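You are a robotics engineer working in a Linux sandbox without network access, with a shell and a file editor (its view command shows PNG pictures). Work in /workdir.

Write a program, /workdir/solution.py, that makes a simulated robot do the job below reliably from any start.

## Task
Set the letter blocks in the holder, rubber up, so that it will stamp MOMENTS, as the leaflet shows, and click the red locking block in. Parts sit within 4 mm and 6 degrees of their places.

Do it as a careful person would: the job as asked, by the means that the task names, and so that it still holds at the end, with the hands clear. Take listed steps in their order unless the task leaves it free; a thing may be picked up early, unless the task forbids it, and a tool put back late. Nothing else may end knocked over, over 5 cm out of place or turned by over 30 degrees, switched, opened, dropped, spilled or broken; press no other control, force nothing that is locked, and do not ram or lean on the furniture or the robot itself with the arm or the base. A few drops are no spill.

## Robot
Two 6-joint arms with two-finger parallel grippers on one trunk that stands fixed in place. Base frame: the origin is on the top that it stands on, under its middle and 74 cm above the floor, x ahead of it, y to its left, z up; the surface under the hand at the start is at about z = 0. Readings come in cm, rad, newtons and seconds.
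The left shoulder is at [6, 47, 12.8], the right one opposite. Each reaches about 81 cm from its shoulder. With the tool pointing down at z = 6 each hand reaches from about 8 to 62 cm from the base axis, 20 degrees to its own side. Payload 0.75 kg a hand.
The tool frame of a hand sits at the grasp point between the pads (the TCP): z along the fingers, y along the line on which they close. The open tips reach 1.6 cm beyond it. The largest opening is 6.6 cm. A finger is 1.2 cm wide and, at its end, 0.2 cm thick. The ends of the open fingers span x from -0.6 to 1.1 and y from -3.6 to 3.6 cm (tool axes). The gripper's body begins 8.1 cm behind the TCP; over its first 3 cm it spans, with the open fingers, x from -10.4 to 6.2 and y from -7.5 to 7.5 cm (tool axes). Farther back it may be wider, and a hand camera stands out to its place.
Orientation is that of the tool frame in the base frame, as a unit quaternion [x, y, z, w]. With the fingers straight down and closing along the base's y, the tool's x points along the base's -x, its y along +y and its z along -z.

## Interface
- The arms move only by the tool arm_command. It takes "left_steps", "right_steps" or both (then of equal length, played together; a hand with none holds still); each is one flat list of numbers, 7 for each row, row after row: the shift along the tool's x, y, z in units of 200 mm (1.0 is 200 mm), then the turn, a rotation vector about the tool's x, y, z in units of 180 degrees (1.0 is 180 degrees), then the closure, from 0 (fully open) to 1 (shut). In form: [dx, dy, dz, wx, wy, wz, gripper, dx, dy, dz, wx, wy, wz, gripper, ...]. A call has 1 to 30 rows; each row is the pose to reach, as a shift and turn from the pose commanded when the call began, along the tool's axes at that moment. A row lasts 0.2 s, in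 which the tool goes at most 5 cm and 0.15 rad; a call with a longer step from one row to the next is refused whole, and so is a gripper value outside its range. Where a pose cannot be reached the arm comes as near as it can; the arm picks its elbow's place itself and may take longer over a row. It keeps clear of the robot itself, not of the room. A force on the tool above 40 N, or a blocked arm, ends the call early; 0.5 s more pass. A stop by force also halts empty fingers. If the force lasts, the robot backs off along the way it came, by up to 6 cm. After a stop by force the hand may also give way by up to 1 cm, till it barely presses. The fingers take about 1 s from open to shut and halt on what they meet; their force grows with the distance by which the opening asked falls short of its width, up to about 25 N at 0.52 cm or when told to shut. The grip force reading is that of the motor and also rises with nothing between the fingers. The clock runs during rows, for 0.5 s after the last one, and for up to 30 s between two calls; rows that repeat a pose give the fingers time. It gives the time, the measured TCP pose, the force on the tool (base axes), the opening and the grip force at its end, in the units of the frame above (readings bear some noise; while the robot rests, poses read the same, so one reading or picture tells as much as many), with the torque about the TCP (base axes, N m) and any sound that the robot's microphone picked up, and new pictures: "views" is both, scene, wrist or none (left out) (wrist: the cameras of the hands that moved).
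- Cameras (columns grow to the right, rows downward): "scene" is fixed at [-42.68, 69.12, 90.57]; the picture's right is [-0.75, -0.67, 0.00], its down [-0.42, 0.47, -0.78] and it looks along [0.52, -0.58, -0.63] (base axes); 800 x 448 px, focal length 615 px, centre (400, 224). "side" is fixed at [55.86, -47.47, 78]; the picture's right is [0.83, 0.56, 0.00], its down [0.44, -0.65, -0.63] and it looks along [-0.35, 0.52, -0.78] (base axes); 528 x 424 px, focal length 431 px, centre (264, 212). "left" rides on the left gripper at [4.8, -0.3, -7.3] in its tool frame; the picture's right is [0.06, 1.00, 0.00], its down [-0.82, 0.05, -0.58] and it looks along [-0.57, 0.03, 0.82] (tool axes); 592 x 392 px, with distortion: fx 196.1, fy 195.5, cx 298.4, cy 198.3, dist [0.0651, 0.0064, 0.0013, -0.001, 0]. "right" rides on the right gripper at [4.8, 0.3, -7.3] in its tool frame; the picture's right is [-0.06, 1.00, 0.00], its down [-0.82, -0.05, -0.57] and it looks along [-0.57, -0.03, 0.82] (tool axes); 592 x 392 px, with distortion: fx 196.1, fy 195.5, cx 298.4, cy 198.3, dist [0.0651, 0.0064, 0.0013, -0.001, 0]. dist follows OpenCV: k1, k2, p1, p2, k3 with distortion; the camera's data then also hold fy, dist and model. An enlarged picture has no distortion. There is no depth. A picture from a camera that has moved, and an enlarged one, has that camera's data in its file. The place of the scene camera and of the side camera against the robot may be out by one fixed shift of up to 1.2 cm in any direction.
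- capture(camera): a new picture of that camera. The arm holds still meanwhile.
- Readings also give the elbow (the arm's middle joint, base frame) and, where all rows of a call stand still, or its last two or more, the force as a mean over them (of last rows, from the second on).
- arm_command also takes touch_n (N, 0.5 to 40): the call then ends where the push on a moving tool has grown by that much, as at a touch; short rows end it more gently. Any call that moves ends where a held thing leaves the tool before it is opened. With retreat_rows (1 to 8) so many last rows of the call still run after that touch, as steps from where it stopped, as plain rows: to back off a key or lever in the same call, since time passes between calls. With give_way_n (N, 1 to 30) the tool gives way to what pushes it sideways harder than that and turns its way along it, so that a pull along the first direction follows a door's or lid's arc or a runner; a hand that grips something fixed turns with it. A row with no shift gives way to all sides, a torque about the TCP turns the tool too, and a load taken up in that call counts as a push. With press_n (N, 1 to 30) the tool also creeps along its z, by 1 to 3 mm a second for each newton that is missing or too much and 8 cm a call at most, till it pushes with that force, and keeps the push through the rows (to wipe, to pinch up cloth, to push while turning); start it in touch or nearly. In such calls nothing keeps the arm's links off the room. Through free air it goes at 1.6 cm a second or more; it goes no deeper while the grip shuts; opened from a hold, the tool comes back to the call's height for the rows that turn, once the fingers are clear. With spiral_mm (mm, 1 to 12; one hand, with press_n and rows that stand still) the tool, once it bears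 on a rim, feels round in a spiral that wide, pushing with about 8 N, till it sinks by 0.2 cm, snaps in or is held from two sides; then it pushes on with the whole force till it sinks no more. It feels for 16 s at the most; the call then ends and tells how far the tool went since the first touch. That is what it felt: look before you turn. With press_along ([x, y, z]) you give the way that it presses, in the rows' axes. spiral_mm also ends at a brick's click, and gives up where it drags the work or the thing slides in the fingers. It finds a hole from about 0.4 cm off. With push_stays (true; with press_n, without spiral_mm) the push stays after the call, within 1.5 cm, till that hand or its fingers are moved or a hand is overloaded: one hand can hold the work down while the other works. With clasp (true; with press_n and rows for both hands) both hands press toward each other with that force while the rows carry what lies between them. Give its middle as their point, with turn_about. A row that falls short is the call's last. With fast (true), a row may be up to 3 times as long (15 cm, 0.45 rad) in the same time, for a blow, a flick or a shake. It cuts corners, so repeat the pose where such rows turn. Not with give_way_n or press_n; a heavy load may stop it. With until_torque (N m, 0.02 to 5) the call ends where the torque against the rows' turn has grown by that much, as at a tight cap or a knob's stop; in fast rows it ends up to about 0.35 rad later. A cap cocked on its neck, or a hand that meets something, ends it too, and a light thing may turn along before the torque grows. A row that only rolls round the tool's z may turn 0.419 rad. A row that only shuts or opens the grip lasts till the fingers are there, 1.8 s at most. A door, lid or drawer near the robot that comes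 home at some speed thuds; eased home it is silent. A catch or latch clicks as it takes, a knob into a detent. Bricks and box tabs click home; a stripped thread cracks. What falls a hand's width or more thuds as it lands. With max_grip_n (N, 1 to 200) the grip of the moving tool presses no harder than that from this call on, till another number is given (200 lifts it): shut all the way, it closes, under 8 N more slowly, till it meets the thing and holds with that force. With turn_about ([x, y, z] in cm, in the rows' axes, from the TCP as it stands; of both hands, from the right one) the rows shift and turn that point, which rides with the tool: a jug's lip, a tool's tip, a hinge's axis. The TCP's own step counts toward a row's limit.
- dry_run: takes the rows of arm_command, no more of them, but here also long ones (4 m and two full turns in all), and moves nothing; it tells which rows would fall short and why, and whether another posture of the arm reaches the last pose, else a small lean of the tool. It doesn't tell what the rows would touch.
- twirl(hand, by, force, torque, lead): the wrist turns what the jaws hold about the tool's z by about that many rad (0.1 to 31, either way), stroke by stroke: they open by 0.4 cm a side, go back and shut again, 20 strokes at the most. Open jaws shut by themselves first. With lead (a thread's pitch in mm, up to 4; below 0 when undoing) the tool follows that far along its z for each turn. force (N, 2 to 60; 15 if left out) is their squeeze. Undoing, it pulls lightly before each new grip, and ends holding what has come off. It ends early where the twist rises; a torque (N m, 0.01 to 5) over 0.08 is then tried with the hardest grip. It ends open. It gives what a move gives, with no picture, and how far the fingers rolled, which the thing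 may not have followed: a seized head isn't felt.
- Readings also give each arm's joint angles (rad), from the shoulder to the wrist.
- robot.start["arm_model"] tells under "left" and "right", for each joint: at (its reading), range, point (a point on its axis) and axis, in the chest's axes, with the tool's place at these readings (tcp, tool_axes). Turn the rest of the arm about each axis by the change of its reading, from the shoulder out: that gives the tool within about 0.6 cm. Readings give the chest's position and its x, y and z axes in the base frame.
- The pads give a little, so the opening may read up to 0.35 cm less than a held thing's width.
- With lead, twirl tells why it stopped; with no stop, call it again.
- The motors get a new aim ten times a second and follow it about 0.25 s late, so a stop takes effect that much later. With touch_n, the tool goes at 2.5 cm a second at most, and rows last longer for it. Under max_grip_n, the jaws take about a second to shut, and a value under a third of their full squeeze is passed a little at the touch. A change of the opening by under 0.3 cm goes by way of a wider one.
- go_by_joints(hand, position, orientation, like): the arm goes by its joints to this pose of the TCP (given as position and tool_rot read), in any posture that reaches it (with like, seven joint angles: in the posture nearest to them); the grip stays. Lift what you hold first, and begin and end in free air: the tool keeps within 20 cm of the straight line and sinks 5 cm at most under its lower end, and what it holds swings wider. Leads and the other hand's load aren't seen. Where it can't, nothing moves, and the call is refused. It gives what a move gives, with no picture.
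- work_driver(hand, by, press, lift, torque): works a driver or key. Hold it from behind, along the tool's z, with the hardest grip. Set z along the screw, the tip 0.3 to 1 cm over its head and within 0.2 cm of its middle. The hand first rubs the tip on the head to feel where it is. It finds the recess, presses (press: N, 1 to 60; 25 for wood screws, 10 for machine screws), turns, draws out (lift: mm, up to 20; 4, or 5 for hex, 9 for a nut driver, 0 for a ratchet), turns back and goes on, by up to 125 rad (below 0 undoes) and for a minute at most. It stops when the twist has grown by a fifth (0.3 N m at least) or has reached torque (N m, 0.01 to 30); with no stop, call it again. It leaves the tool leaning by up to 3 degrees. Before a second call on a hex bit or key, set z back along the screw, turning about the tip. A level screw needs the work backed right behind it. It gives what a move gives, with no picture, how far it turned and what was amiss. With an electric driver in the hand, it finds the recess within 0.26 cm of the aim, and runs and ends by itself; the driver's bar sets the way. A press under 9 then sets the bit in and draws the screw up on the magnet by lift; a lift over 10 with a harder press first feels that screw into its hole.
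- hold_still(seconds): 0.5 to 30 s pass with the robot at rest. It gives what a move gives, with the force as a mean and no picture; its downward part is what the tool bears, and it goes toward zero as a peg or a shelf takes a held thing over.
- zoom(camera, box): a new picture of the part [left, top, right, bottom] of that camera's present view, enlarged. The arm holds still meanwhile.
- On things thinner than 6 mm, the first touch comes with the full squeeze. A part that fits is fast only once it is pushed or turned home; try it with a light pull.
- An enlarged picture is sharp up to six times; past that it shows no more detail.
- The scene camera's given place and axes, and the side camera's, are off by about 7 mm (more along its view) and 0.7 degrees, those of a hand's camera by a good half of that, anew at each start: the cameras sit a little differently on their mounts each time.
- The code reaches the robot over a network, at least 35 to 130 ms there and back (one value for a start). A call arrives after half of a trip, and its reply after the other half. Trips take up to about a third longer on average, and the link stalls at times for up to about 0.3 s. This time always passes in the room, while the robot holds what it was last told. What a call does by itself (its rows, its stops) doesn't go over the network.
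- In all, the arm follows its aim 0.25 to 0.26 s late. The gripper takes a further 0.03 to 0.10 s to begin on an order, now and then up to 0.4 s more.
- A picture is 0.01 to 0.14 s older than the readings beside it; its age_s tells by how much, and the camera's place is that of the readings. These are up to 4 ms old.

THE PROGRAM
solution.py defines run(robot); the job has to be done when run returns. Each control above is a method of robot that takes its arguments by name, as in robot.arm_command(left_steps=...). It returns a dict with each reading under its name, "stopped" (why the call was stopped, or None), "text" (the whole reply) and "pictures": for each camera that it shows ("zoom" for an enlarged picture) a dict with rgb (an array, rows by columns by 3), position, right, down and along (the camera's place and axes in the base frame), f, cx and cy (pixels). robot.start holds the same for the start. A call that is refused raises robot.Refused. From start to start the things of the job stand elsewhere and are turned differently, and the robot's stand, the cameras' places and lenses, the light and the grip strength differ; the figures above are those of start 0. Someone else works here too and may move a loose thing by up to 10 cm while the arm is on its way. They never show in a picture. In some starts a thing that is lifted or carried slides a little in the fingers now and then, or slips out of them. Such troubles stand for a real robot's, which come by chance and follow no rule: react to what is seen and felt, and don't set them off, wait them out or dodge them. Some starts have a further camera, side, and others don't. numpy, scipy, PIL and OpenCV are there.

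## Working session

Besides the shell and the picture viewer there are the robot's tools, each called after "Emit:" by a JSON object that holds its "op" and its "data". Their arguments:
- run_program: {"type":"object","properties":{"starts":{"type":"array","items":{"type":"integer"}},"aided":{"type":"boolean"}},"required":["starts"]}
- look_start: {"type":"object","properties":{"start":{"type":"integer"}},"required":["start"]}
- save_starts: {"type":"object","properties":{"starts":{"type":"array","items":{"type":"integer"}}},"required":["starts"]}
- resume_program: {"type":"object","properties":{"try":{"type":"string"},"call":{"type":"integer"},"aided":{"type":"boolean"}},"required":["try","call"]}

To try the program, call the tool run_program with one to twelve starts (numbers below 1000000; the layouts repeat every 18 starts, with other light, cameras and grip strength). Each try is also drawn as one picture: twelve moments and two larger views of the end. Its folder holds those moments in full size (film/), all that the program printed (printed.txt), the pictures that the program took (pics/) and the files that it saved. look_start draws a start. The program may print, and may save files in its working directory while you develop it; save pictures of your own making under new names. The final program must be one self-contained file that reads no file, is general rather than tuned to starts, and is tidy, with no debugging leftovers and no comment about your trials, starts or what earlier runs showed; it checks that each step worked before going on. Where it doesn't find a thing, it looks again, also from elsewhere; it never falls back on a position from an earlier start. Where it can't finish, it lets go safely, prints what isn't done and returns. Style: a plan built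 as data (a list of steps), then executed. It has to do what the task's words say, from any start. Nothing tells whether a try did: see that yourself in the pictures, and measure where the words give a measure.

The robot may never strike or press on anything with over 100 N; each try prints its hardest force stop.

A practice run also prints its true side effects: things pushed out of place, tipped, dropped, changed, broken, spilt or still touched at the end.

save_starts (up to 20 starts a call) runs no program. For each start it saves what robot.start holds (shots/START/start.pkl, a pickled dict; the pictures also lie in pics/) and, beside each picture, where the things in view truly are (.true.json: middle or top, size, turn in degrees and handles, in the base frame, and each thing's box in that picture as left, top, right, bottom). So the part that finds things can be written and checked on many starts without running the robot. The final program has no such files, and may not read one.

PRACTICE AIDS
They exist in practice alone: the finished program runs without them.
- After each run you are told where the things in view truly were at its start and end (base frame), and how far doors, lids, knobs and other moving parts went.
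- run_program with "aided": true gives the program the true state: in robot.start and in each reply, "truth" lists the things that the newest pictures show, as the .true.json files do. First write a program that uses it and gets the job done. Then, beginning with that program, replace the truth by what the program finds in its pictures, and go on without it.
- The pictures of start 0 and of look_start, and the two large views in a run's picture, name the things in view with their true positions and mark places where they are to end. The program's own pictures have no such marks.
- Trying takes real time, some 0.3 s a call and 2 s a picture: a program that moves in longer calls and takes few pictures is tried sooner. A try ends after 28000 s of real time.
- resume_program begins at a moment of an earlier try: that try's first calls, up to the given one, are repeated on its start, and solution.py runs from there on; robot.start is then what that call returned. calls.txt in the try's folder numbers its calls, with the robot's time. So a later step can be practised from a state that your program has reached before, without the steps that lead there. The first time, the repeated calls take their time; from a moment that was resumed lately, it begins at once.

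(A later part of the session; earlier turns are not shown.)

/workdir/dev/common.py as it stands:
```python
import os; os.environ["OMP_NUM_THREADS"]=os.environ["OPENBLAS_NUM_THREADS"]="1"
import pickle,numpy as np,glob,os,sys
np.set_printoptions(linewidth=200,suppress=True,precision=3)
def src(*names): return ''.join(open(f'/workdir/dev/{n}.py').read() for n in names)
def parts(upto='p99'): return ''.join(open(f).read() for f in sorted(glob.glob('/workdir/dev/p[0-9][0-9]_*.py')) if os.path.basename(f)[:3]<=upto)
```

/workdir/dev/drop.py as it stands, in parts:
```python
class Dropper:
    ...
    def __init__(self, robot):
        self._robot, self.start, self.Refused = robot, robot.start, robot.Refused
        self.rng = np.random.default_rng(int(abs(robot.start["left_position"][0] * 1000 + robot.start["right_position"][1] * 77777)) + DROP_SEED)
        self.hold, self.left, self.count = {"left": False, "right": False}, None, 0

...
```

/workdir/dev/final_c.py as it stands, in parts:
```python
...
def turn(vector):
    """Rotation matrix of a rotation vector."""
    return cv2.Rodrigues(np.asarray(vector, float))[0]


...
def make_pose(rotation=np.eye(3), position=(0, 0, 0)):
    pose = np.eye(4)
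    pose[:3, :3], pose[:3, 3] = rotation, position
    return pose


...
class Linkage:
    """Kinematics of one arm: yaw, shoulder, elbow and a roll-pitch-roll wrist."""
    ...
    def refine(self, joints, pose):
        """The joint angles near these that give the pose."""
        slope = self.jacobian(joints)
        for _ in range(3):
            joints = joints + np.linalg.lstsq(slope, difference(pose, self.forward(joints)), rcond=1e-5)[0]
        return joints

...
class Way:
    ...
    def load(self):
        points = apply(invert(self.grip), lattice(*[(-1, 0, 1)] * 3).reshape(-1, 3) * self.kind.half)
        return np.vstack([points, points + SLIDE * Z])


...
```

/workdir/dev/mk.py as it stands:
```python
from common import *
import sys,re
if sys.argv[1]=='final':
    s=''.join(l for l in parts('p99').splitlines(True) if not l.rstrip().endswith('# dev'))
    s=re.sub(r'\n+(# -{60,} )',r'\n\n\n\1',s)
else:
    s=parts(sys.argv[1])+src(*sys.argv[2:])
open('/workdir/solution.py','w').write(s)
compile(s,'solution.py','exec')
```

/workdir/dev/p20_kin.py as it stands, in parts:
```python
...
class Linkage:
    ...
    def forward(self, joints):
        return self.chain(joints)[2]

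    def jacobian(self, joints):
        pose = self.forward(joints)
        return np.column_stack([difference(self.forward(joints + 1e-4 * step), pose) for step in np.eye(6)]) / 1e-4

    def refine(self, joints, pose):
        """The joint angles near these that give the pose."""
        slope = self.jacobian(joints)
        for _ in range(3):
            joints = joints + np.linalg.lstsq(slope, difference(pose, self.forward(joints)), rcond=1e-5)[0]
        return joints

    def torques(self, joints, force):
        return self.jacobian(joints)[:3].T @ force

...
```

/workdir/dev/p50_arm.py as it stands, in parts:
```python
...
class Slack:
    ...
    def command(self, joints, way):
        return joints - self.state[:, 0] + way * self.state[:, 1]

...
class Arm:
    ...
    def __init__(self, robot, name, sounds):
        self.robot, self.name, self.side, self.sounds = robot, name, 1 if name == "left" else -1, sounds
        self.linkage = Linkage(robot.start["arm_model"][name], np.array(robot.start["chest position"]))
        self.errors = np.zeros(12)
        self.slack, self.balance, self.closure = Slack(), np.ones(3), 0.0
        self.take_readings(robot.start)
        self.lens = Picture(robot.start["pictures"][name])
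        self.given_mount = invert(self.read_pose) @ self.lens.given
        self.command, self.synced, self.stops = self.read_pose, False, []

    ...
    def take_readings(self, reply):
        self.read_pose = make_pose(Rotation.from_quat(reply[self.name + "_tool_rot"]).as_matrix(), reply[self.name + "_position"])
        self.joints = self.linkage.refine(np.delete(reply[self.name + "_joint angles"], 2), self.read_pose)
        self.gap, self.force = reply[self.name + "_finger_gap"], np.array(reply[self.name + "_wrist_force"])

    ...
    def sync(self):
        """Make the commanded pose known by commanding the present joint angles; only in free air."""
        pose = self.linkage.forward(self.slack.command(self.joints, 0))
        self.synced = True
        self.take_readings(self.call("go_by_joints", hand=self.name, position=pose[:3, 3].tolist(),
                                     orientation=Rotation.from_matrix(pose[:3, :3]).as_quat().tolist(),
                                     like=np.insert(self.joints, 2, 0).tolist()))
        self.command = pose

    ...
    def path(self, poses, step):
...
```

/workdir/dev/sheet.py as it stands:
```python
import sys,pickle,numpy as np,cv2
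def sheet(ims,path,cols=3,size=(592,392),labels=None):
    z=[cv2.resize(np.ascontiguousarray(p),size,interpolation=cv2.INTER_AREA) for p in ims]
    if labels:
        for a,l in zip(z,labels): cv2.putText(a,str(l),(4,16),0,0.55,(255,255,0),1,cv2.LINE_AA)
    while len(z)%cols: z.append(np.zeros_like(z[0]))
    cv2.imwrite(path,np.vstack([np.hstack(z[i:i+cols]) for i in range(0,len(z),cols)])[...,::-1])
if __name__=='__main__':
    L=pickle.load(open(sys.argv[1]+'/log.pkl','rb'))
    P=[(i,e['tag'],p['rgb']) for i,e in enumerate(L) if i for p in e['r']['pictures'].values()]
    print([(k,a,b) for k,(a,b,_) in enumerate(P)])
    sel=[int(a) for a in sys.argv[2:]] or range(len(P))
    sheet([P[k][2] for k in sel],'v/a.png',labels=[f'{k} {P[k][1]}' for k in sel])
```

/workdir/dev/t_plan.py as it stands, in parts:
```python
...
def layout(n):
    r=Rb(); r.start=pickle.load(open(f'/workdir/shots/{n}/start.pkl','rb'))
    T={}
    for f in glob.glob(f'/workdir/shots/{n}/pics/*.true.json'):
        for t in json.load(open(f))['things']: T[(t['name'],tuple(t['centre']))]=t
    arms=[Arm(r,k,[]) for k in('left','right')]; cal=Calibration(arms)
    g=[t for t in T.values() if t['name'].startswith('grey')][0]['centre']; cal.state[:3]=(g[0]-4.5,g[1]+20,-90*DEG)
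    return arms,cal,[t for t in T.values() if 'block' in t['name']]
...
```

```bash
cd /workdir/dev; cat > t_starts.py <<'E'
from common import *
exec(parts('p99'))
rows=[]
for d in sorted(glob.glob('../shots/*'),key=lambda d:int(d.split('/')[-1])):
    n=int(d.split('/')[-1])
    s=pickle.load(open(d+'/start.pkl','rb'))
    for name in ('left','right'):
        L=Linkage(s['arm_model'][name],np.array(s['chest position']))
        j=np.delete(s[name+'_joint angles'],2)
        p=np.array(s[name+'_position'])
        R=Rotation.from_quat(s[name+'_tool_rot']).as_matrix()
        rows.append([n,name=='left',*j,p[0],p[1]*(1 if name=='left' else -1),p[2],L.upper,L.fore,L.hand,L.crank,np.degrees(np.arccos(-R[2,2])),s[name+'_finger_gap']])
    rows[-1].append(np.linalg.norm(np.subtract(s['left_position'],s['right_position']))); rows[-2].append(rows[-1][-1])
r=np.array(rows)
print(r.min(0));print(r.max(0))
print(r[np.argsort(r[:,4])[:8]])
E
python t_starts.py; cat p60_scene.py; cat p10_geom.py
```

```text
[ 0.     0.    -0.065 -0.408  0.194 -0.002  1.491 -0.065 26.33  -0.59  20.28  30.582 29.99  19.971  0.196  0.573  6.57  22.018]
[2039.       1.       1.124    0.901    1.843    0.005    2.086    1.117   43.36    48.72    34.46    30.594   30.012   19.983    0.196    2.225    6.63    95.945]
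[[1029.       0.       0.986    0.901    0.194    0.       2.086    0.981   35.32     2.74    20.61    30.59    30.      19.974    0.196    2.225    6.61    27.682]
 [2032.       1.       1.124    0.836    0.272    0.       2.051    1.117   28.8     -0.59    21.95    30.587   30.      19.973    0.196    1.025    6.58    43.405]
 [2007.       0.       0.977    0.71     0.515    0.       1.936    0.972   35.03     3.95    21.88    30.588   29.998   19.973    0.196    1.025    6.59    33.747]
 [2026.       0.       0.97     0.658    0.609    0.002    1.892    0.967   34.98     4.6     21.88    30.586   30.005   19.973    0.196    0.986    6.59    26.033]
 [2011.       0.       0.969    0.648    0.625    0.002    1.885    0.965   35.03     4.79    21.96    30.587   29.996   19.972    0.196    0.826    6.6     27.237]
 [2025.       0.       1.093    0.557    0.705    0.       1.897    1.086   28.64     3.39    24.34    30.593   29.992   19.973    0.196    0.873    6.58    22.453]
 [2009.       1.       0.965    0.6      0.71     0.       1.848    0.958   34.79     5.51    21.92    30.585   30.006   19.983    0.196    0.924    6.59    28.489]
 [2028.       1.       0.948    0.543    0.721    0.       1.895    0.942   34.52     7.35    24.56    30.587   30.003   19.973    0.196    0.924    6.61    27.529]]


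# ---------------------------------------------------------------- what stands on the table

ROW = ["M", "O", "M", "E", "N", "T", "S", "red"]
LOCK = ROW.index("red")
PACKED = 4  # so many letters are pushed up to the first end; the others share out the channel's spare length
SPARE = 2 * CHANNEL[0] - sum(WIDTHS[name] for name in ROW)
SURE = 0.35  # the match from which a spot is taken for a block

# In the holder's frame: the pose and half size of each fixed thing, and the clearance that a fingertip likes from it.
LEAFLET_FOOT = 22.9
BENCH = [(make_pose(position=(*BOARD_MIDDLE, 0)), np.r_[BOARD, BOARD_TOP], 0.4),
         (make_pose(position=(0, 0, RIM / 2)), np.r_[HOLDER, RIM / 2], 0.3),
         (make_pose(turn(-30 * DEG * X), (0, LEAFLET_FOOT, 0)) @ make_pose(position=(0, 4, 15)), np.array([29, 4, 16]), 1.3)]

# The robot's post and arm bases: middle and radius of their feet; middle, radius, height and clearance of their parts.
FEET = [(np.zeros(2), 5.5), (np.array([6, 47]), 10.8), (np.array([6, -47]), 10.8)]
PILLARS = [(FEET[0][0], 5.5, 4.8, 0.7), (FEET[0][0], 3.5, 10.0, 0.7),
           *((middle, radius, top, 1.5) for middle, _ in FEET[1:] for radius, top in ((11.6, 8.5), (8.0, 19.0)))]
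POST = make_pose(position=4 * Z), np.array([3.5, 3.5, 6])
POLE_FOOT, POLE_AXIS, POLE_RADIUS = 4.5 * Z, unit(np.array([-0.2, 0, 1])), 2.3


def hand_points(gap):
    """Points on a hand in the tool's frame, and for each how much more clearance it likes than a fingertip."""
    finger = np.vstack([lattice(np.linspace(-1, 1, 3) * (0.55 + 0.35 * back), (0, 0.2 + 0.4 * back), TIP - back).reshape(-1, 3)
                        for back in (0, 0.6, 1.3, 2.2, 3.4, 5, 6.6)])
    body = [lattice((-3, 0, 3), np.linspace(-7.5, 7.5, 7), (-8.1, -11)),
            lattice((4, 6.2), (-2, 0, 2), (-6.3, -8.5, -11)),
            lattice((-5, -7.7, -10.4), (-2.3, 0, 2.3), (-8.1, -10.5, -13)),
            lattice((-3.5, 0, 3.5), (-3.5, 0, 3.5), (-14, -17, -20, -23))]
    points = np.vstack(both_fingers(finger, gap) + [part.reshape(-1, 3) for part in body])
    return points, np.interp(-points[:, 2], (0, 8), (1, 2.5))


class Scene:
    """The holder, the blocks seated in it (by slot, in its frame) and the loose things."""

    def __init__(self, calibration):
        self.calibration, self.surveyed, self.spots, self.seated = calibration, False, [], {}

    def loose(self, but=None):
        guesses = [spot.best for spot in self.spots if spot is not but]
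        return [kind.box(pose) for kind, merit, pose in guesses if merit > SURE and self.allows(pose[:3, 3], 1.6)]

    def row(self, but=None):
        holder = self.calibration.holder()
        return [KINDS[ROW[slot]].box(holder @ pose) for slot, pose in self.seated.items() if slot != but]

    def gauge(self, gap, but=None, load=None, row=True):
        """A measure of how crowded a hand is at a pose: 0 with room all round, 1 where it touches something.

        but is a spot to leave out, load the points of a held block in the tool's frame; row counts the seated blocks.
        """
        points, liking = hand_points(gap)
        if load is not None:
            points, liking = np.vstack([points, load]), np.r_[liking, np.full(len(load), 1.5)]
        holder = self.calibration.holder()
        boxes = [(*box, 0.6) for box in self.loose(but) + (self.row() if row else [])]
        bench = [(holder @ pose, half, margin) for pose, half, margin in BENCH if self.surveyed]

        def crowding(tool):
            placed = apply(tool, points)
            aside = np.linalg.norm(np.cross(placed - POLE_FOOT, POLE_AXIS), axis=1) - POLE_RADIUS
            rooms = [placed[:, 2] / 0.4, aside / 0.8]
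            rooms += [cylinder_distance(placed, middle, radius, top) / margin
                      for middle, radius, top, margin in PILLARS if length(tool[:2, 3] - middle) < 36]
            near = [box for box in boxes if tool[2, 3] < 14 and length((tool - box[0])[:3, 3]) < 18]
            rooms += [box_distance(placed, pose, half) / margin for pose, half, margin in bench + near]
            return max(0.0, 1 - float(np.min(np.array(rooms) / liking)))
        return crowding

    def allows(self, points, margin=0.6):
        """Where a loose block can lie, with its middle at least the margin from the robot."""
        local = apply(invert(self.calibration.holder()), points)
        clear = (local[..., 1] < LEAFLET_FOOT - 1) & (points[..., 0] > -6)
        for middle, radius in FEET:
            clear &= np.linalg.norm(points[..., :2] - middle, axis=-1) > radius + margin
        return clear

    def resting_point(self, pose):
        """About where the middle of a block is that lies at this x and y: on the holder, the board or the table."""
        holder = self.calibration.holder()
        on_board = np.all(np.abs((invert(holder) @ pose)[:2, 3] - BOARD_MIDDLE) < BOARD + 1)
        return np.r_[pose[:2, 3], 3.5 if on_holder(holder, pose) else 1.9 if on_board else 1.4]

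    def span(self, slot):
        """The least and the most x in the holder for the middle of a slot's block, once its neighbours are packed."""
        half = WIDTHS[ROW[slot]] / 2
        later = [pose[0, 3] + WIDTHS[ROW[other]] / 2 for other, pose in self.seated.items() if other > slot]
        return max(later, default=-CHANNEL[0]) + half, CHANNEL[0] - sum(WIDTHS[name] for name in ROW[:slot]) - half

    def landing(self, slot):
        """The x at which to lower a slot's block: a letter clear of its neighbours, the locking block by the end wall."""
        low, high = self.span(slot)
        if slot - 1 in self.seated:
            high = min(high, self.seated[slot - 1][0, 3] - (WIDTHS[ROW[slot - 1]] + WIDTHS[ROW[slot]]) / 2)
        return low if slot == LOCK else high - min(0.6, (high - low) / 2)

    def seat(self, slot):
        """Where a slot's block belongs in the holder."""
        share = 0 if slot < PACKED else slot / LOCK
        return make_pose(position=(self.span(slot)[1] - share * SPARE, 0, FLOOR + KINDS[ROW[slot]].half[2]))

# ---------------------------------------------------------------- poses

X, Y, Z = np.eye(3)
DEG = math.pi / 180


def turn(vector):
    """Rotation matrix of a rotation vector."""
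    return cv2.Rodrigues(np.asarray(vector, float))[0]


def turn_vector(rotation):
    return Rotation.from_matrix(rotation).as_rotvec()


def make_pose(rotation=np.eye(3), position=(0, 0, 0)):
    pose = np.eye(4)
    pose[:3, :3], pose[:3, 3] = rotation, position
    return pose


def invert(pose):
    return make_pose(pose[:3, :3].T, -pose[:3, :3].T @ pose[:3, 3])


def apply(pose, points):
    return np.asarray(points, float) @ pose[:3, :3].T + pose[:3, 3]


def shifted(pose, offset):
    return make_pose(pose[:3, :3], pose[:3, 3] + offset)


def nudged(pose, step):
    """The pose shifted by step[:3] and turned about its own origin by step[3:], both in base axes."""
    return make_pose(turn(step[3:]) @ pose[:3, :3], pose[:3, 3] + step[:3])


def difference(pose, origin):
    """The step by which nudged() takes origin to pose."""
    return np.r_[pose[:3, 3] - origin[:3, 3], turn_vector(pose[:3, :3] @ origin[:3, :3].T)]


def unit(vectors):
    return vectors / np.maximum(np.linalg.norm(vectors, axis=-1, keepdims=True), 1e-12)


def length(vector):
    return float(np.linalg.norm(vector))


def upright(heading):
    """Rotation of a tool that points down, with its camera's side toward the heading."""
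    return turn(heading * Z) @ turn(math.pi * X)


def lattice(xs, ys, zs):
    return np.stack(np.meshgrid(xs, ys, zs, indexing="ij"), axis=-1).astype(float)


def cylinder_distance(points, middle, radius, top):
    """Signed distance of points from a cylinder that stands on the table."""
    beyond = np.stack([np.linalg.norm(points[..., :2] - middle[:2], axis=-1) - radius, points[..., 2] - top], axis=-1)
    return np.linalg.norm(np.maximum(beyond, 0), axis=-1) + np.minimum(beyond.max(axis=-1), 0)


def box_distance(points, pose, half):
    """Signed distance of points from a box."""
    beyond = np.abs((points - pose[:3, 3]) @ pose[:3, :3]) - half
    return np.linalg.norm(np.maximum(beyond, 0), axis=-1) + np.minimum(beyond.max(axis=-1), 0)


def box_hides(eye, points, pose, half):
    """Which of the points the box hides from the eye."""
    start = (eye - pose[:3, 3]) @ pose[:3, :3]
    ray = (points - eye) @ pose[:3, :3] + 1e-9
    first, second = (-half - start) / ray, (half - start) / ray
    enter, leave = np.minimum(first, second).max(axis=-1), np.maximum(first, second).min(axis=-1)
    return (enter < leave) & (enter < 1) & (leave > 0)
```

```bash
cd /workdir/runs; ls; ls 034*; d=$(ls -d 034*/*1031* 2>/dev/null | head -1); echo $d; ls $d | head; cat $d/printed.txt; head -c 1500 $d/calls.txt; cat ../dev/rec.py; cat ../dev/pics.py; cat ../dev/tr.py
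```

```text
002_start0
003_start0
004_start0
005_start0
006_start0
006_start10
006_start13
006_start3
007_start10
008_start9
009_start9
010_start9
011_start9
012_start9
013_start1
013_start13
013_start15
013_start4
014_start4
015_start11
016_start11
017_start0
017_start10
017_start14
017_start2
017_start3
017_start8
018_start0
019_start0
020_start1
020_start13
020_start4
020_start5
021_start0
022_start0
022_start12
022_start15
022_start2
022_start6
022_start7
023_start7
024_start10
024_start14
024_start16
024_start17
024_start7
024_start9
025_start118
025_start119
025_start128
025_start137
026_start118
026_start128
026_start137
026_start143
027_start1008
027_start1009
027_start1010
027_start1011
027_start1012
027_start1013
028_start11
028_start13
028_start3
028_start8
029_start1014
029_start1015
029_start1016
029_start1017
029_start1018
029_start1019
029_start1020
029_start1021
029_start1022
029_start1023
029_start1024
029_start1025
030_start1014
031_start1014
032_start1014
033_start1014
033_start2
033_start9
034_start1026
034_start1027
034_start1028
034_start1029
034_start1030
034_start1031
034_start1032
034_start1033
034_start1034
034_start1035
034_start1036
034_start1037
034_start1026:
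calls.txt
film
film.png
pics
printed.txt
solution.py

034_start1027:
calls.txt
film
film.png
pics
printed.txt
solution.py

034_start1028:
calls.txt
film
film.png
pics
printed.txt
solution.py

034_start1029:
calls.txt
film
film.png
pics
printed.txt
solution.py

034_start1030:
calls.txt
film
film.png
pics
printed.txt
solution.py

034_start1031:
calls.txt
film
film.png
pics
printed.txt
solution.py

034_start1032:
calls.txt
film
film.png
pics
printed.txt
solution.py

034_start1033:
calls.txt
film
film.png
pics
printed.txt
solution.py

034_start1034:
calls.txt
film
film.png
pics
printed.txt
solution.py

034_start1035:
calls.txt
film
film.png
pics
printed.txt
solution.py

034_start1036:
calls.txt
film
film.png
pics
printed.txt
solution.py

034_start1037:
calls.txt
film
film.png
pics
printed.txt
solution.py

002_start0
003_start0
004_start0
005_start0
006_start0
006_start10
006_start13
006_start3
007_start10
008_start9


NOTES = []
CLOCK = [None]


def note(*words, fit=None, holder=None, picture=None):
    log = CLOCK[0].log if CLOCK[0] else []
    text = f"[{len(log) - 1}] " + " ".join(str(word) for word in words).replace("np.float64", "").replace("'", "")
    shown = fit or holder
    if shown is not None and picture is not None:
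        model = fit.kind.edges if fit else bench_edges
        edges = model(apply(invert(shown.pose), picture.eye), 10)
        points = apply(shown.pose, edges.points)
        NOTES.append((text, len(log) - 1, picture.project(points[picture.sees(points)]).astype(np.float32), shown.pose, (picture.arm.name, picture.arm.balance, picture.pose, picture.tool, picture.gap, picture.boxes)))
    else:
        NOTES.append((text, len(log) - 1, None, None, None))


class Recorder:
    def __init__(self, robot):
        self._robot, self.start, self.Refused, self.log = robot, robot.start, robot.Refused, [("start", {}, robot.start)]

    def __getattr__(self, name):
        def call(**arguments):
            try:
                reply = getattr(self._robot, name)(**arguments)
            except self.Refused as refusal:
                self.log.append((name, arguments, str(refusal)))
                raise
            self.log.append((name, arguments, reply))
            return reply
        return call


plain_run = run


def run(robot):
    import pickle, builtins
    np.set_printoptions(linewidth=200, suppress=True, precision=3)
    robot = CLOCK[0] = Recorder(robot)
    globals()["print"] = lambda *words: (note("PRINT", *words), builtins.print(f"[{len(robot.log) - 1}]", *words))
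    try:
        plain_run(robot)
    finally:
        builtins.print("sounds:", *[f"{i}:{r['heard']}" for i, (_, _, r) in enumerate(robot.log) if isinstance(r, dict) and r.get("heard")])
        pickle.dump(robot.log, open("log.pkl", "wb"))
        pickle.dump(NOTES, open("notes.pkl", "wb"))
        open("notes.txt", "w").write("\n".join(one[0] for one in NOTES) + "\n")
import sys,glob,cv2
sys.path.insert(0,'/workdir/dev')
from sheet import sheet
run=sys.argv[1]; F=[sorted(glob.glob(f'/workdir/runs/{run}/pics/{int(n):03d}_*.png'))[0] for n in sys.argv[2:]]
sheet([cv2.imread(f)[...,::-1] for f in F],'/workdir/v/a.png',cols=4 if len(F)>9 else 3,size=(444,294) if len(F)>9 else (592,392),labels=[f.split('/')[-1][:-4] for f in F])
from common import *
run,name=sys.argv[1:3]; log=pickle.load(open(f'../runs/{run}/log.pkl','rb')); last=None
for i in range(int(sys.argv[3]),min(int(sys.argv[4]),len(log))):
    n,a,r=log[i]
    if not isinstance(r,dict): print(i,r); continue
    T=[(np.round(t['centre'],1).tolist(),t['yaw'],t['tilt']) for t in r.get('truth',[]) if t['name'].startswith(name)]
    if T and T!=last: print(i,n,T); last=Tcat: /printed.txt: No such file or directory
head: cannot open '/calls.txt' for reading: No such file or directory
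```

```bash
cd /workdir/dev; cat ../runs/034_start1031/printed.txt; cat ../runs/034_start1036/printed.txt; head -c 900 ../runs/034_start1031/calls.txt; echo; tail -n 45 ../runs/034_start1031/calls.txt | cut -c1-150
cat > e18.py <<'E'
import sys
sys.path.insert(0,'/workdir/dev'); from sub import sub
sub('/workdir/dev/p20_kin.py',
('''        """The joint angles near these that give the pose."""
        slope = self.jacobian(joints)
''','''        """The joint angles near these that give the pose; with a straight elbow the pose tells too little of them."""
        if joints[2] - self.crank < 0.15:
            return joints
        slope = self.jacobian(joints)
'''),
('''    def torques(self, joints, force):
''','''    def bent(self, joints):
        """These joint angles with the elbow bent a little if it is straight, the tool pointing about as before."""
        return joints + max(self.crank + 0.35 - joints[2], 0) * np.array([0, -0.5, 1, 0, -0.5, 0])

    def torques(self, joints, force):
'''))
sub('/workdir/dev/p50_arm.py',
('''        """Make the commanded pose known by commanding the present joint angles; only in free air."""
        pose = self.linkage.forward(self.slack.command(self.joints, 0))
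''','''        """Make the commanded pose known by commanding about the present joint angles; only in free air."""
        joints = self.slack.command(self.linkage.bent(self.joints), 0)
        pose = self.linkage.forward(joints)
'''),
('like=np.insert(self.joints, 2, 0).tolist()','like=np.insert(joints, 2, 0).tolist()'))
E
python e18.py; python mk.py p99 rec
```

```text
set M in slot 1: something is in the way of the left hand
set M in slot 1: something is in the way of the left hand
check the whole row: S does not sit in its slot
Done: the row stamps MOMENTS and is locked.
click the red locking block in: something is in the way of the left hand
click the red locking block in: something is in the way of the left hand
click the red locking block in: something is in the way of the left hand
Done: the row stamps MOMENTS and is locked.
1 0.8 s go_by_joints
2 6.3 s arm_command
3 7.0 s go_by_joints
4 12.8 s arm_command
5 14.6 s arm_command
6 14.6 s capture
7 17.0 s arm_command
8 17.1 s capture
9 19.3 s arm_command
10 19.3 s capture
11 21.8 s arm_command
12 21.8 s capture
13 24.6 s arm_command
14 24.7 s capture
15 27.3 s arm_command
16 29.0 s arm_command
17 29.1 s capture
18 31.5 s arm_command
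19 31.6 s capture
20 33.8 s arm_command
21 33.8 s capture
22 36.2 s arm_command
23 36.2 s capture
24 39.0 s arm_command
25 39.1 s capture
26 65.0 s arm_command
27 69.0 s arm_command
28 69.1 s zoom
29 74.3 s arm_command
30 76.1 s arm_command
31 76.1 s zoom
32 78.7 s arm_command
33 80.3 s arm_command
34 80.3 s zoom
35 82.5 s arm_command
36 82.6 s zoom
37 84.4 s arm_command
38 86.6 s arm_command
39 89.0 s arm_command
40 91.6 s arm_command
41 91.6 s zoom
42 94.0 s arm_command
43 96.0 s arm_command
44 99.6 s arm_command
45 101.5 s arm_co
457 915.2 s arm_command
458 917.4 s arm_command
459 919.4 s arm_command
460 919.5 s zoom
461 923.2 s arm_command
462 924.8 s arm_command
463 924.8 s zoom
464 927.4 s arm_command
465 927.4 s zoom
466 929.6 s arm_command
467 931.2 s arm_command
468 931.2 s zoom
469 933.0 s arm_command
470 935.4 s arm_command
471 937.7 s arm_command
472 940.9 s arm_command
473 941.0 s zoom
474 942.9 s arm_command
475 944.5 s arm_command
476 946.0 s arm_command
477 947.6 s arm_command
478 949.2 s arm_command
479 950.9 s arm_command
480 951.0 s zoom
481 953.3 s arm_command
482 954.9 s arm_command
483 956.5 s arm_command
484 958.0 s arm_command
485 959.6 s arm_command
486 964.1 s arm_command
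487 966.1 s arm_command
488 967.9 s arm_command
489 969.5 s arm_command
490 972.5 s arm_command
491 974.4 s arm_command
492 974.5 s zoom
493 978.7 s arm_command
494 982.5 s arm_command
495 982.6 s zoom
496 987.2 s arm_command
497 991.1 s arm_command
498 991.1 s zoom
499 993.5 s arm_command
500 993.5 s zoom
501 997.4 s arm_commandTraceback (most recent call last):
  File "/workdir/dev/e18.py", line 3, in <module>
    sub('/workdir/dev/p20_kin.py',
    ~~~^^^^^^^^^^^^^^^^^^^^^^^^^^^
    ('''        """The joint angles near these that give the pose."""
    ^^^^^^^^^^^^^^^^^^^^^^^^^^^^^^^^^^^^^^^^^^^^^^^^^^^^^^^^^^^^^^^^^
    ...<11 lines>...
        def torques(self, joints, force):
        ^^^^^^^^^^^^^^^^^^^^^^^^^^^^^^^^^
    '''))
    ^^^^^
  File "/workdir/dev/sub.py", line 2, in sub
    s=open('/workdir/dev/'+f).read()
      ~~~~^^^^^^^^^^^^^^^^^^^
FileNotFoundError: [Errno 2] No such file or directory: '/workdir/dev//workdir/dev/p20_kin.py'
```

```bash
cd /workdir/dev; sed -i "s#sub('/workdir/dev/#sub('#" e18.py; python e18.py; python mk.py p99 rec; grep -n "bent" ../solution.py
```

```text
145:    def bent(self, joints):
146:        """These joint angles with the elbow bent a little if it is straight, the tool pointing about as before."""
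882:        joints = self.slack.command(self.linkage.bent(self.joints), 0)
```

Emit:
{"op": "run_program", "data": {"starts": [1029,1031,1036,2032], "aided": true}}

```text
start 1029: the program ran to its end; ended at 719 s after 327 calls; force stops 0; side effects: none; picture: runs/038_start1029/film.png
truly, at the start (base frame, cm): pink letter block middle [18.2, -6.3, 2.0], turned -47.0 degrees; yellow letter block middle [10.7, 27.8, 1.4], turned -21.0 degrees; pink letter block middle [28.9, 27.6, 1.7], turned -44.0 degrees; green letter block middle [42.7, -21.0, 2.0], turned 61.0 degrees; blue letter block middle [15.1, 6.2, 1.7], turned -91.0 degrees; orange letter block middle [27.9, 9.9, 2.0], turned -106.0 degrees; white letter block middle [41.7, 11.9, 2.0], turned 167.0 degrees; red locking block middle [41.2, -1.6, 1.9], turned 116.0 degrees; purple letter block middle [36.0, -2.5, 2.0], turned -95.0 degrees; blue project board middle [30.0, -6.0, 0.7], turned -90.0 degrees; letter stamp holder middle [25.5, -6.0, 1.8], turned -90.0 degrees; title stamp leaflet middle [58.2, -5.2, 13.3], turned -89.0 degrees; grey letter block middle [30.0, -26.0, 2.0], turned -78.0 degrees; green twine spool middle [61.5, 49.0, 2.5], turned 90.0 degrees
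truly, at the end (base frame, cm): pink letter block middle [25.5, -14.6, 3.2], turned -90.0 degrees; yellow letter block middle [25.5, -11.7, 3.2], turned 90.0 degrees; pink letter block middle [25.5, -8.8, 3.2], turned -90.0 degrees; green letter block middle [25.4, -6.1, 3.2], turned -90.0 degrees; blue letter block middle [25.4, -3.4, 3.2], turned -90.0 degrees; orange letter block middle [25.4, -1.0, 3.2], turned -90.0 degrees; white letter block middle [25.4, 1.2, 3.2], turned -90.0 degrees; red locking block middle [25.4, 3.3, 3.1], turned 90.0 degrees; grey letter block middle [30.0, -26.0, 2.0], turned -78.0 degrees; folded cream baby top middle [40.2, 68.6, 3.4], turned -89.0 degrees; folded blue baby top middle [40.4, 68.8, 1.4], turned -91.0 degrees; cream keepsake tray middle [40.2, 69.0, 1.3], turned -90.0 degrees; green twine spool middle [61.5, 49.0, 2.5], turned 90.0 degrees; letter stamp holder middle [25.4, -5.9, 1.8], turned -90.0 degrees; blue project board middle [30.0, -6.0, 0.7], turned -90.0 degrees
[4] find the holder and the blocks: the right arm was stopped: stopped in row 26 (right hand): the arm was blocked; the commanded pose is now the measured one
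[197] set T in slot 6: T is not in sight
[327] Done: the row stamps MOMENTS and is locked.
sounds: 314:snap

start 1031: the program ran to its end; ended at 681 s after 328 calls; force stops 0; side effects: none; picture: runs/038_start1031/film.png
truly, at the start (base frame, cm): pink letter block middle [6.6, 7.5, 2.0], turned -95.0 degrees; yellow letter block middle [8.8, -14.0, 2.0], turned -81.0 degrees; pink letter block middle [12.5, 29.6, 2.0], turned -34.0 degrees; blue letter block middle [8.7, -0.7, 2.0], turned 76.0 degrees; orange letter block middle [29.7, 20.5, 2.0], turned -78.0 degrees; white letter block middle [23.4, -29.8, 2.0], turned -86.0 degrees; red locking block middle [23.8, -6.5, 1.9], turned -158.0 degrees; title stamp leaflet middle [47.8, -0.9, 13.3], turned -88.0 degrees; grey letter block middle [20.0, -21.0, 2.0], turned -78.0 degrees; purple letter block middle [26.0, 2.5, 2.0], turned -95.0 degrees; blue project board middle [20.0, -1.0, 0.7], turned -90.0 degrees; letter stamp holder middle [15.5, -1.0, 1.8], turned -90.0 degrees; green twine spool middle [51.5, 54.0, 2.5], turned 90.0 degrees
truly, at the end (base frame, cm): pink letter block middle [15.3, -9.7, 3.2], turned -90.0 degrees; yellow letter block middle [15.4, -6.8, 3.2], turned 90.0 degrees; pink letter block middle [15.4, -3.8, 3.2], turned -90.0 degrees; green letter block middle [15.4, -1.2, 3.2], turned -90.0 degrees; blue letter block middle [15.4, 1.3, 3.2], turned -90.0 degrees; orange letter block middle [15.4, 3.8, 3.2], turned -90.0 degrees; white letter block middle [15.4, 6.0, 3.2], turned -90.0 degrees; red locking block middle [15.4, 8.2, 3.1], turned -90.0 degrees; grey letter block middle [20.0, -21.0, 2.0], turned -78.0 degrees; green twine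 spool middle [51.5, 54.0, 2.5], turned 90.0 degrees; pink twine spool middle [52.5, -55.0, 2.5], turned 90.0 degrees; folded cream baby top middle [30.3, 73.6, 3.4], turned -89.0 degrees; folded blue baby top middle [30.4, 73.8, 1.4], turned -91.0 degrees; cream keepsake tray middle [30.2, 74.0, 1.3], turned -90.0 degrees
[250] click the red locking block in: red is no longer where it was
[328] Done: the row stamps MOMENTS and is locked.
sounds: 311:snap

start 1036: the program ran to its end; ended at 687 s after 323 calls; force stops 0; side effects: none; picture: runs/038_start1036/film.png
truly, at the start (base frame, cm): pink letter block middle [20.2, -5.9, 1.8], turned 6.0 degrees; yellow letter block middle [36.6, 6.0, 2.0], turned -146.0 degrees; pink letter block middle [28.1, 24.0, 2.0], turned 12.0 degrees; green letter block middle [46.1, -24.8, 2.0], turned -94.0 degrees; blue letter block middle [22.9, 4.1, 2.0], turned -89.0 degrees; orange letter block middle [45.5, -7.2, 2.0], turned 26.0 degrees; white letter block middle [30.5, 14.2, 2.0], turned -170.0 degrees; red locking block middle [47.7, 4.3, 1.9], turned 93.0 degrees; letter stamp holder middle [30.5, -6.0, 1.8], turned -90.0 degrees; blue project board middle [35.0, -6.0, 0.7], turned -90.0 degrees; purple letter block middle [41.0, -2.5, 2.0], turned -95.0 degrees; grey letter block middle [35.0, -26.0, 2.0], turned -78.0 degrees; title stamp leaflet middle [62.9, -4.3, 13.3], turned -88.0 degrees; green twine spool middle [66.5, 49.0, 2.5], turned 90.0 degrees
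truly, at the end (base frame, cm): pink letter block middle [30.4, -14.7, 3.2], turned -90.0 degrees; yellow letter block middle [30.4, -11.8, 3.2], turned -90.0 degrees; pink letter block middle [30.4, -8.9, 3.2], turned -90.0 degrees; green letter block middle [30.4, -6.3, 3.2], turned -90.0 degrees; blue letter block middle [30.4, -3.7, 3.2], turned -90.0 degrees; orange letter block middle [30.3, -1.3, 3.2], turned -90.0 degrees; white letter block middle [30.3, 0.9, 3.2], turned -90.0 degrees; red locking block middle [30.4, 3.1, 3.1], turned 90.0 degrees; grey letter block middle [35.0, -26.0, 2.0], turned -78.0 degrees; folded cream baby top middle [45.2, 68.6, 3.4], turned -89.0 degrees; folded blue baby top middle [45.4, 68.8, 1.4], turned -91.0 degrees; cream keepsake tray middle [45.2, 69.0, 1.3], turned -90.0 degrees; letter stamp holder middle [30.4, -6.1, 1.8], turned -90.0 degrees; green twine spool middle [66.5, 49.0, 2.5], turned 90.0 degrees; blue project board middle [35.0, -6.0, 0.7], turned -90.0 degrees
[249] click the red locking block in: something is in the way of the left hand
[323] Done: the row stamps MOMENTS and is locked.
sounds: 309:snap

start 2032: the program ran to its end; ended at 592 s after 280 calls; force stops 0; side effects: none; picture: runs/038_start2032/film.png
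truly, at the start (base frame, cm): pink letter block middle [23.0, -44.8, 1.4], turned 76.0 degrees; yellow letter block middle [31.6, -13.5, 2.0], turned 139.0 degrees; pink letter block middle [29.2, 4.5, 2.0], turned 57.0 degrees; green letter block middle [26.4, -30.2, 2.0], turned 4.0 degrees; blue letter block middle [25.2, 19.2, 2.0], turned 162.0 degrees; orange letter block middle [25.9, -22.9, 2.0], turned -124.0 degrees; white letter block middle [1.4, -32.2, 1.4], turned 122.0 degrees; red locking block middle [10.3, 22.3, 1.9], turned -110.0 degrees; purple letter block middle [26.0, -2.5, 2.0], turned -95.0 degrees; title stamp leaflet middle [48.0, -5.8, 13.3], turned -88.0 degrees; blue project board middle [20.0, -6.0, 0.7], turned -90.0 degrees; letter stamp holder middle [15.5, -6.0, 1.8], turned -90.0 degrees; grey letter block middle [20.0, -26.0, 2.0], turned -78.0 degrees; pink twine spool middle [52.5, -60.0, 2.5], turned 90.0 degrees
truly, at the end (base frame, cm): pink letter block middle [15.4, -14.6, 3.2], turned -90.0 degrees; yellow letter block middle [15.4, -11.7, 3.2], turned -90.0 degrees; pink letter block middle [15.4, -8.8, 3.2], turned -90.0 degrees; green letter block middle [15.3, -6.1, 3.2], turned -90.0 degrees; blue letter block middle [15.4, -3.8, 3.2], turned -90.0 degrees; orange letter block middle [15.4, -1.2, 3.2], turned -90.0 degrees; white letter block middle [15.4, 1.0, 3.2], turned -90.0 degrees; red locking block middle [15.4, 3.3, 3.1], turned 90.0 degrees; grey letter block middle [20.0, -26.0, 2.0], turned -78.0 degrees; folded cream baby top middle [30.3, 68.6, 3.4], turned -89.0 degrees; green twine spool middle [51.5, 49.0, 2.5], turned 90.0 degrees; folded blue baby top middle [30.4, 68.8, 1.4], turned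 -91.0 degrees; cream keepsake tray middle [30.2, 69.0, 1.3], turned -90.0 degrees; pink twine spool middle [52.5, -60.0, 2.5], turned 90.0 degrees; blue project board middle [20.0, -6.0, 0.7], turned -90.0 degrees; letter stamp holder middle [15.4, -5.9, 1.8], turned -90.0 degrees
[280] Done: the row stamps MOMENTS and is locked.
sounds: 267:snap
```

```bash
cd /workdir/dev; cat > t_x.py <<'E'
from common import *
log=pickle.load(open('../runs/038_start1029/log.pkl','rb'))
for i in range(0,9):
    n,a,r=log[i]
    print(i,n,{k:(np.round(v,2).tolist() if k in('position','like') else len(v)//7 if k.endswith('steps') else v) for k,v in a.items() if k!='orientation'})
    if isinstance(r,dict):
        print('   R',r['right_position'],r['right_joint angles'],r['right_wrist_force'],r.get('stopped'))
        print('   L',r['left_position'],r['left_joint angles'])
print(log[4][2]['text'][:900])
E
python t_x.py; echo; grep -n "settle" ../runs/038_start1036/notes.txt | awk '$4>0.5' ; grep -n -B14 -A6 "PRINT click" ../runs/038_start1036/notes.txt | cut -c1-170
```

```text
0 start {}
   R [35.32, -2.74, 20.61] [0.986, 0.901, 0.0, 0.194, 0.0, 2.086, 0.981] [-0.3, -0.2, -0.2] None
   L [34.05, 24.25, 26.63] [0.682, 0.026, 0.0, 1.412, 0.0, 1.719, 0.679]
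1 go_by_joints {'hand': 'left', 'position': [33.94, 24.34, 26.99], 'like': [0.68, 0.01, 0.0, 1.42, -0.0, 1.72, 0.68]}
   R [35.36, -2.69, 20.2] [0.986, 0.908, 0.0, 0.194, 0.0, 2.086, 0.981] [0.7, 1.2, -1.1] None
   L [34.06, 24.24, 26.61] [0.682, 0.026, 0.0, 1.414, 0.0, 1.719, 0.679]
2 arm_command {'left_steps': 24}
   R [35.36, -2.7, 20.25] [0.986, 0.908, 0.0, 0.194, 0.0, 2.086, 0.981] [-0.6, 0.8, -0.2] None
   L [26.77, 43.9, 21.91] [0.145, -0.492, 0.0, 2.068, 0.002, 1.569, -1.426]
3 go_by_joints {'hand': 'right', 'position': [34.81, -3.52, 20.73], 'like': [0.99, 0.72, 0.0, 0.55, 0.0, 1.91, 0.98]}
   R [35.04, -3.13, 20.81] [0.986, 0.983, 0.0, 0.016, 0.002, 2.187, 0.981] [-0.4, -1.5, 0.0] None
   L [26.77, 43.91, 21.9] [0.145, -0.492, 0.0, 2.068, 0.002, 1.569, -1.426]
4 arm_command {'right_steps': 26}
   R [54.6, -35.16, 28.99] [0.237, 0.82, 0.0, 0.024, 0.007, 2.217, -1.286] [-3.6, -0.5, -2.8] stopped in row 26 (right hand): the arm was blocked; the commanded pose is now the measured one
   L [26.77, 43.95, 21.89] [0.143, -0.492, 0.0, 2.07, 0.002, 1.567, -1.426]
5 go_by_joints {'hand': 'right', 'position': [53.83, -35.33, 29.14], 'like': [0.24, 0.55, 0.0, 0.55, 0.01, 1.96, -1.29]}
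   R [54.47, -35.2, 28.8] [0.237, 0.806, 0.0, 0.059, 0.007, 2.213, -1.286] [-2.4, -0.5, -1.6] None
   L [26.77, 43.95, 21.88] [0.143, -0.492, 0.0, 2.07, 0.002, 1.567, -1.426]
6 arm_command {'right_steps': 13}
   R [26.78, -44.12, 21.85] [0.141, -0.497, 0.0, 2.073, -0.002, 1.562, -1.429] [-1.2, -0.8, -0.5] None
   L [26.77, 43.95, 21.88] [0.143, -0.492, 0.0, 2.07, 0.002, 1.567, -1.426]
7 arm_command {'left_steps': 6}
   R [26.79, -44.12, 21.86] [0.141, -0.497, 0.0, 2.073, -0.002, 1.562, -1.429] [-1.2, -0.5, -0.6] None
   L [31.04, 40.98, 21.72] [0.253, -0.38, 0.0, 1.993, -0.023, 1.459, -1.4]
8 capture {'camera': 'left'}

70:[105] settle 0.85 0.64 3.1
139:[180] settle 0.85 0.79 4.6
144:[185] settle 0.85 0.55 0.2
178:[220] settle 0.85 0.71 0.7
207:[249] settle 0.85 0.97 0.2
234:[299] settle 0.85 0.6 3.1
194-[237] seated E 0.69 0.87 [0.02 0.   0.03] [-0.1  1.4  0. ]
195-[237] seated N 0.81 0.84 [-0.14  0.03 -0.01] [-0.1  1.9 -0.2]
196-[237] seated T 0.67 0.85 [-0.   -0.01  0.01] [ 0.1 -0.9 -0.3]
197-[239] holder 0.62 195 [-0.01  0.    0.  ] [0. 0. 0.]
198-[239] seated S 0.69 0.77 [ 0.04 -0.03  0.05] [ 0.   1.6 -0.1]
199-[242] examine red left [47.2  4.3  1.9] [(red, 0.96, 0.74, 3, [0, 0, 1]), (red, 0.96, 0.74, 3, [0, 0, -1]), (red, 0.97, 0.72, 1, [0, 0, -1])]
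200-[242] marks 0.71 5.41
201-[242] way red left 0.8 9 None
202-[244] follow 0.7 0.67 [-0.42  0.64 -0.24] [ 2.8  1.6 -2.2]
203-[245] settle 0.85 0.09 5.1
204-[246] follow 0.78 0.65 [0.07 0.06 0.11] [1.4 0.  0.2]
205-[247] settle 0.85 0.17 2.0
206-[248] follow 0.85 0.68 [ 0.05  0.04 -0.04] [-1.6  0.1  0.3]
207-[249] settle 0.85 0.97 0.2
208:[249] PRINT click the red locking block in: something is in the way of the left hand
209-[275] survey [0.79 0.88 0.82 0.82 0.87 0.59 0.66 0.66 0.74 0.82] [29.92 -6.08 -1.57] A:1.59[40 -3] R:0.73[ 35 -26] red:0.70[47  4] R:0.31[-6  4]
210-[277] holder 0.5 392 [ 0.05  0.   -0.01] [-0.  -0.1 -0. ]
211-[277] seated M 1.44 0.78 [-0.06  0.01 -0.01] [-0.1  1.3  0. ]
212-[277] seated O 1.24 0.88 [-0.07 -0.    0.04] [-0.2  1.1  0.1]
213-[277] seated M 1.06 0.7 [-0.19  0.09 -0.08] [-0.   0.5 -0. ]
214-[279] holder 0.58 226 [0.02 0.01 0.03] [-0. -0. -0.]Traceback (most recent call last):
  File "/workdir/dev/t_x.py", line 7, in <module>
    print('   R',r['right_position'],r['right_joint angles'],r['right_wrist_force'],r.get('stopped'))
                 ~^^^^^^^^^^^^^^^^^^
KeyError: 'right_position'
```

```bash
cd /workdir/dev; cat > t_x.py <<'E'
from common import *
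exec(parts('p99'))
run,name,a0,a1=sys.argv[1],sys.argv[2],int(sys.argv[3]),int(sys.argv[4])
log=pickle.load(open(f'../runs/{run}/log.pkl','rb'))
s=log[0][2]
L=Linkage(s['arm_model'][name],np.array(s['chest position']))
cmd=None
for i,(n,a,r) in enumerate(log[:a1]):
    if n=='go_by_joints' and a['hand']==name:
        cmd=make_pose(Rotation.from_quat(a['orientation']).as_matrix(),a['position'])
    if n=='arm_command' and name+'_steps' in a:
        rows=np.reshape(a[name+'_steps'],(-1,7))
        P=[cmd@make_pose(turn(w[3:6]*np.pi),w[:3]*20) for w in rows]
        cmd=P[-1]
        if i>=a0:
            j=np.delete(r[name+'_joint angles'],2)
            print(i,len(rows),'read',r[name+'_position'],j,r[name+'_wrist_force'],r['stopped'])
            for p in (P[-2],P[-1]): print('      cmd',p[:3,3].round(2),L.refine(j,p))
E
python t_x.py 038_start1036 left 243 251; grep -n "settle" ../runs/038_start1031/notes.txt ../runs/038_start1029/notes.txt ../runs/038_start2032/notes.txt| awk '$4>0.55'
```

```text
243 30 read [47.56, 4.88, 10.86] [0.761 0.82  0.696 0.093 1.464 2.388] [-3.4, 3.1, -1.0] None
      cmd [47.72  4.67 11.64] [0.763 0.816 0.682 0.09  1.464 2.388]
      cmd [47.7   4.75 11.95] [0.761 0.807 0.689 0.093 1.463 2.385]
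245 10 read [47.47, 4.67, 5.7] [0.77  0.899 0.714 0.077 1.424 2.349] [-2.0, 0.5, 0.2] None
      cmd [47.65  4.34  6.54] [0.772 0.899 0.688 0.076 1.433 2.347]
      cmd [47.62  4.44  6.86] [0.77  0.891 0.694 0.08  1.434 2.35 ]
247 7 read [47.51, 4.46, 3.51] [0.777 0.955 0.679 0.065 1.429 2.356] [-0.3, 0.1, 0.1] None
      cmd [47.68  4.1   4.48] [0.78  0.944 0.668 0.059 1.427 2.363]
      cmd [47.68  4.18  4.8 ] [0.778 0.936 0.675 0.063 1.427 2.36 ]
249 5 read [47.38, 4.63, 2.68] [0.77  0.934 0.747 0.086 1.374 2.354] [-2.2, 1.7, -1.4] None
      cmd [47.72  4.33  5.15] [0.768 0.897 0.74  0.088 1.377 2.35 ]
      cmd [47.72  4.26  4.84] [0.77  0.906 0.734 0.084 1.377 2.352]
250 9 read [47.42, 5.29, 8.38] [0.761 0.92  0.585 0.084 1.569 2.365] [-0.3, -0.6, -1.6] None
      cmd [47.74  5.12 11.11] [0.759 0.881 0.571 0.083 1.569 2.365]
      cmd [47.58  5.11 10.41] [0.761 0.889 0.577 0.083 1.568 2.362]
../runs/038_start1031/notes.txt:43:[75] settle 0.85 0.62 0.9
../runs/038_start1031/notes.txt:173:[218] settle 0.85 0.58 2.4
../runs/038_start1029/notes.txt:92:[149] settle 0.85 0.63 0.9
```

```bash
cd /workdir/dev; ls ../runs/034_start1031/pics | grep png | awk -F_ '$1>=330' | sed 's/.png//' | tr '\n' ' '
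```

```text
330_zoom 340_zoom 342_zoom 344_zoom 347_zoom 352_zoom 357_zoom 360_zoom 372_zoom 376_zoom 378_zoom 382_zoom 384_zoom 388_zoom 391_zoom 404_zoom 406_zoom 409_zoom 411_zoom 414_zoom 417_zoom 419_zoom 421_zoom 425_zoom 429_zoom 443_zoom 445_zoom 448_zoom 450_zoom 452_zoom 454_zoom 458_left 460_left 462_left 464_left 466_left 471_right 473_right 475_right 477_right 479_right 481_zoom 484_zoom 486_zoom 488_zoom 492_zoom 494_zoom 496_zoom 507_zoom 510_zoom 512_zoom 515_zoom 521_zoom 528_zoom 540_zoom 543_zoom 547_zoom 549_zoom 
```

```bash
cd /workdir/dev; python pics.py 034_start1031 425 429 443 445 448 450 452 454 481 484 486 488 492 494 496 507
```

```text
(no output)
```

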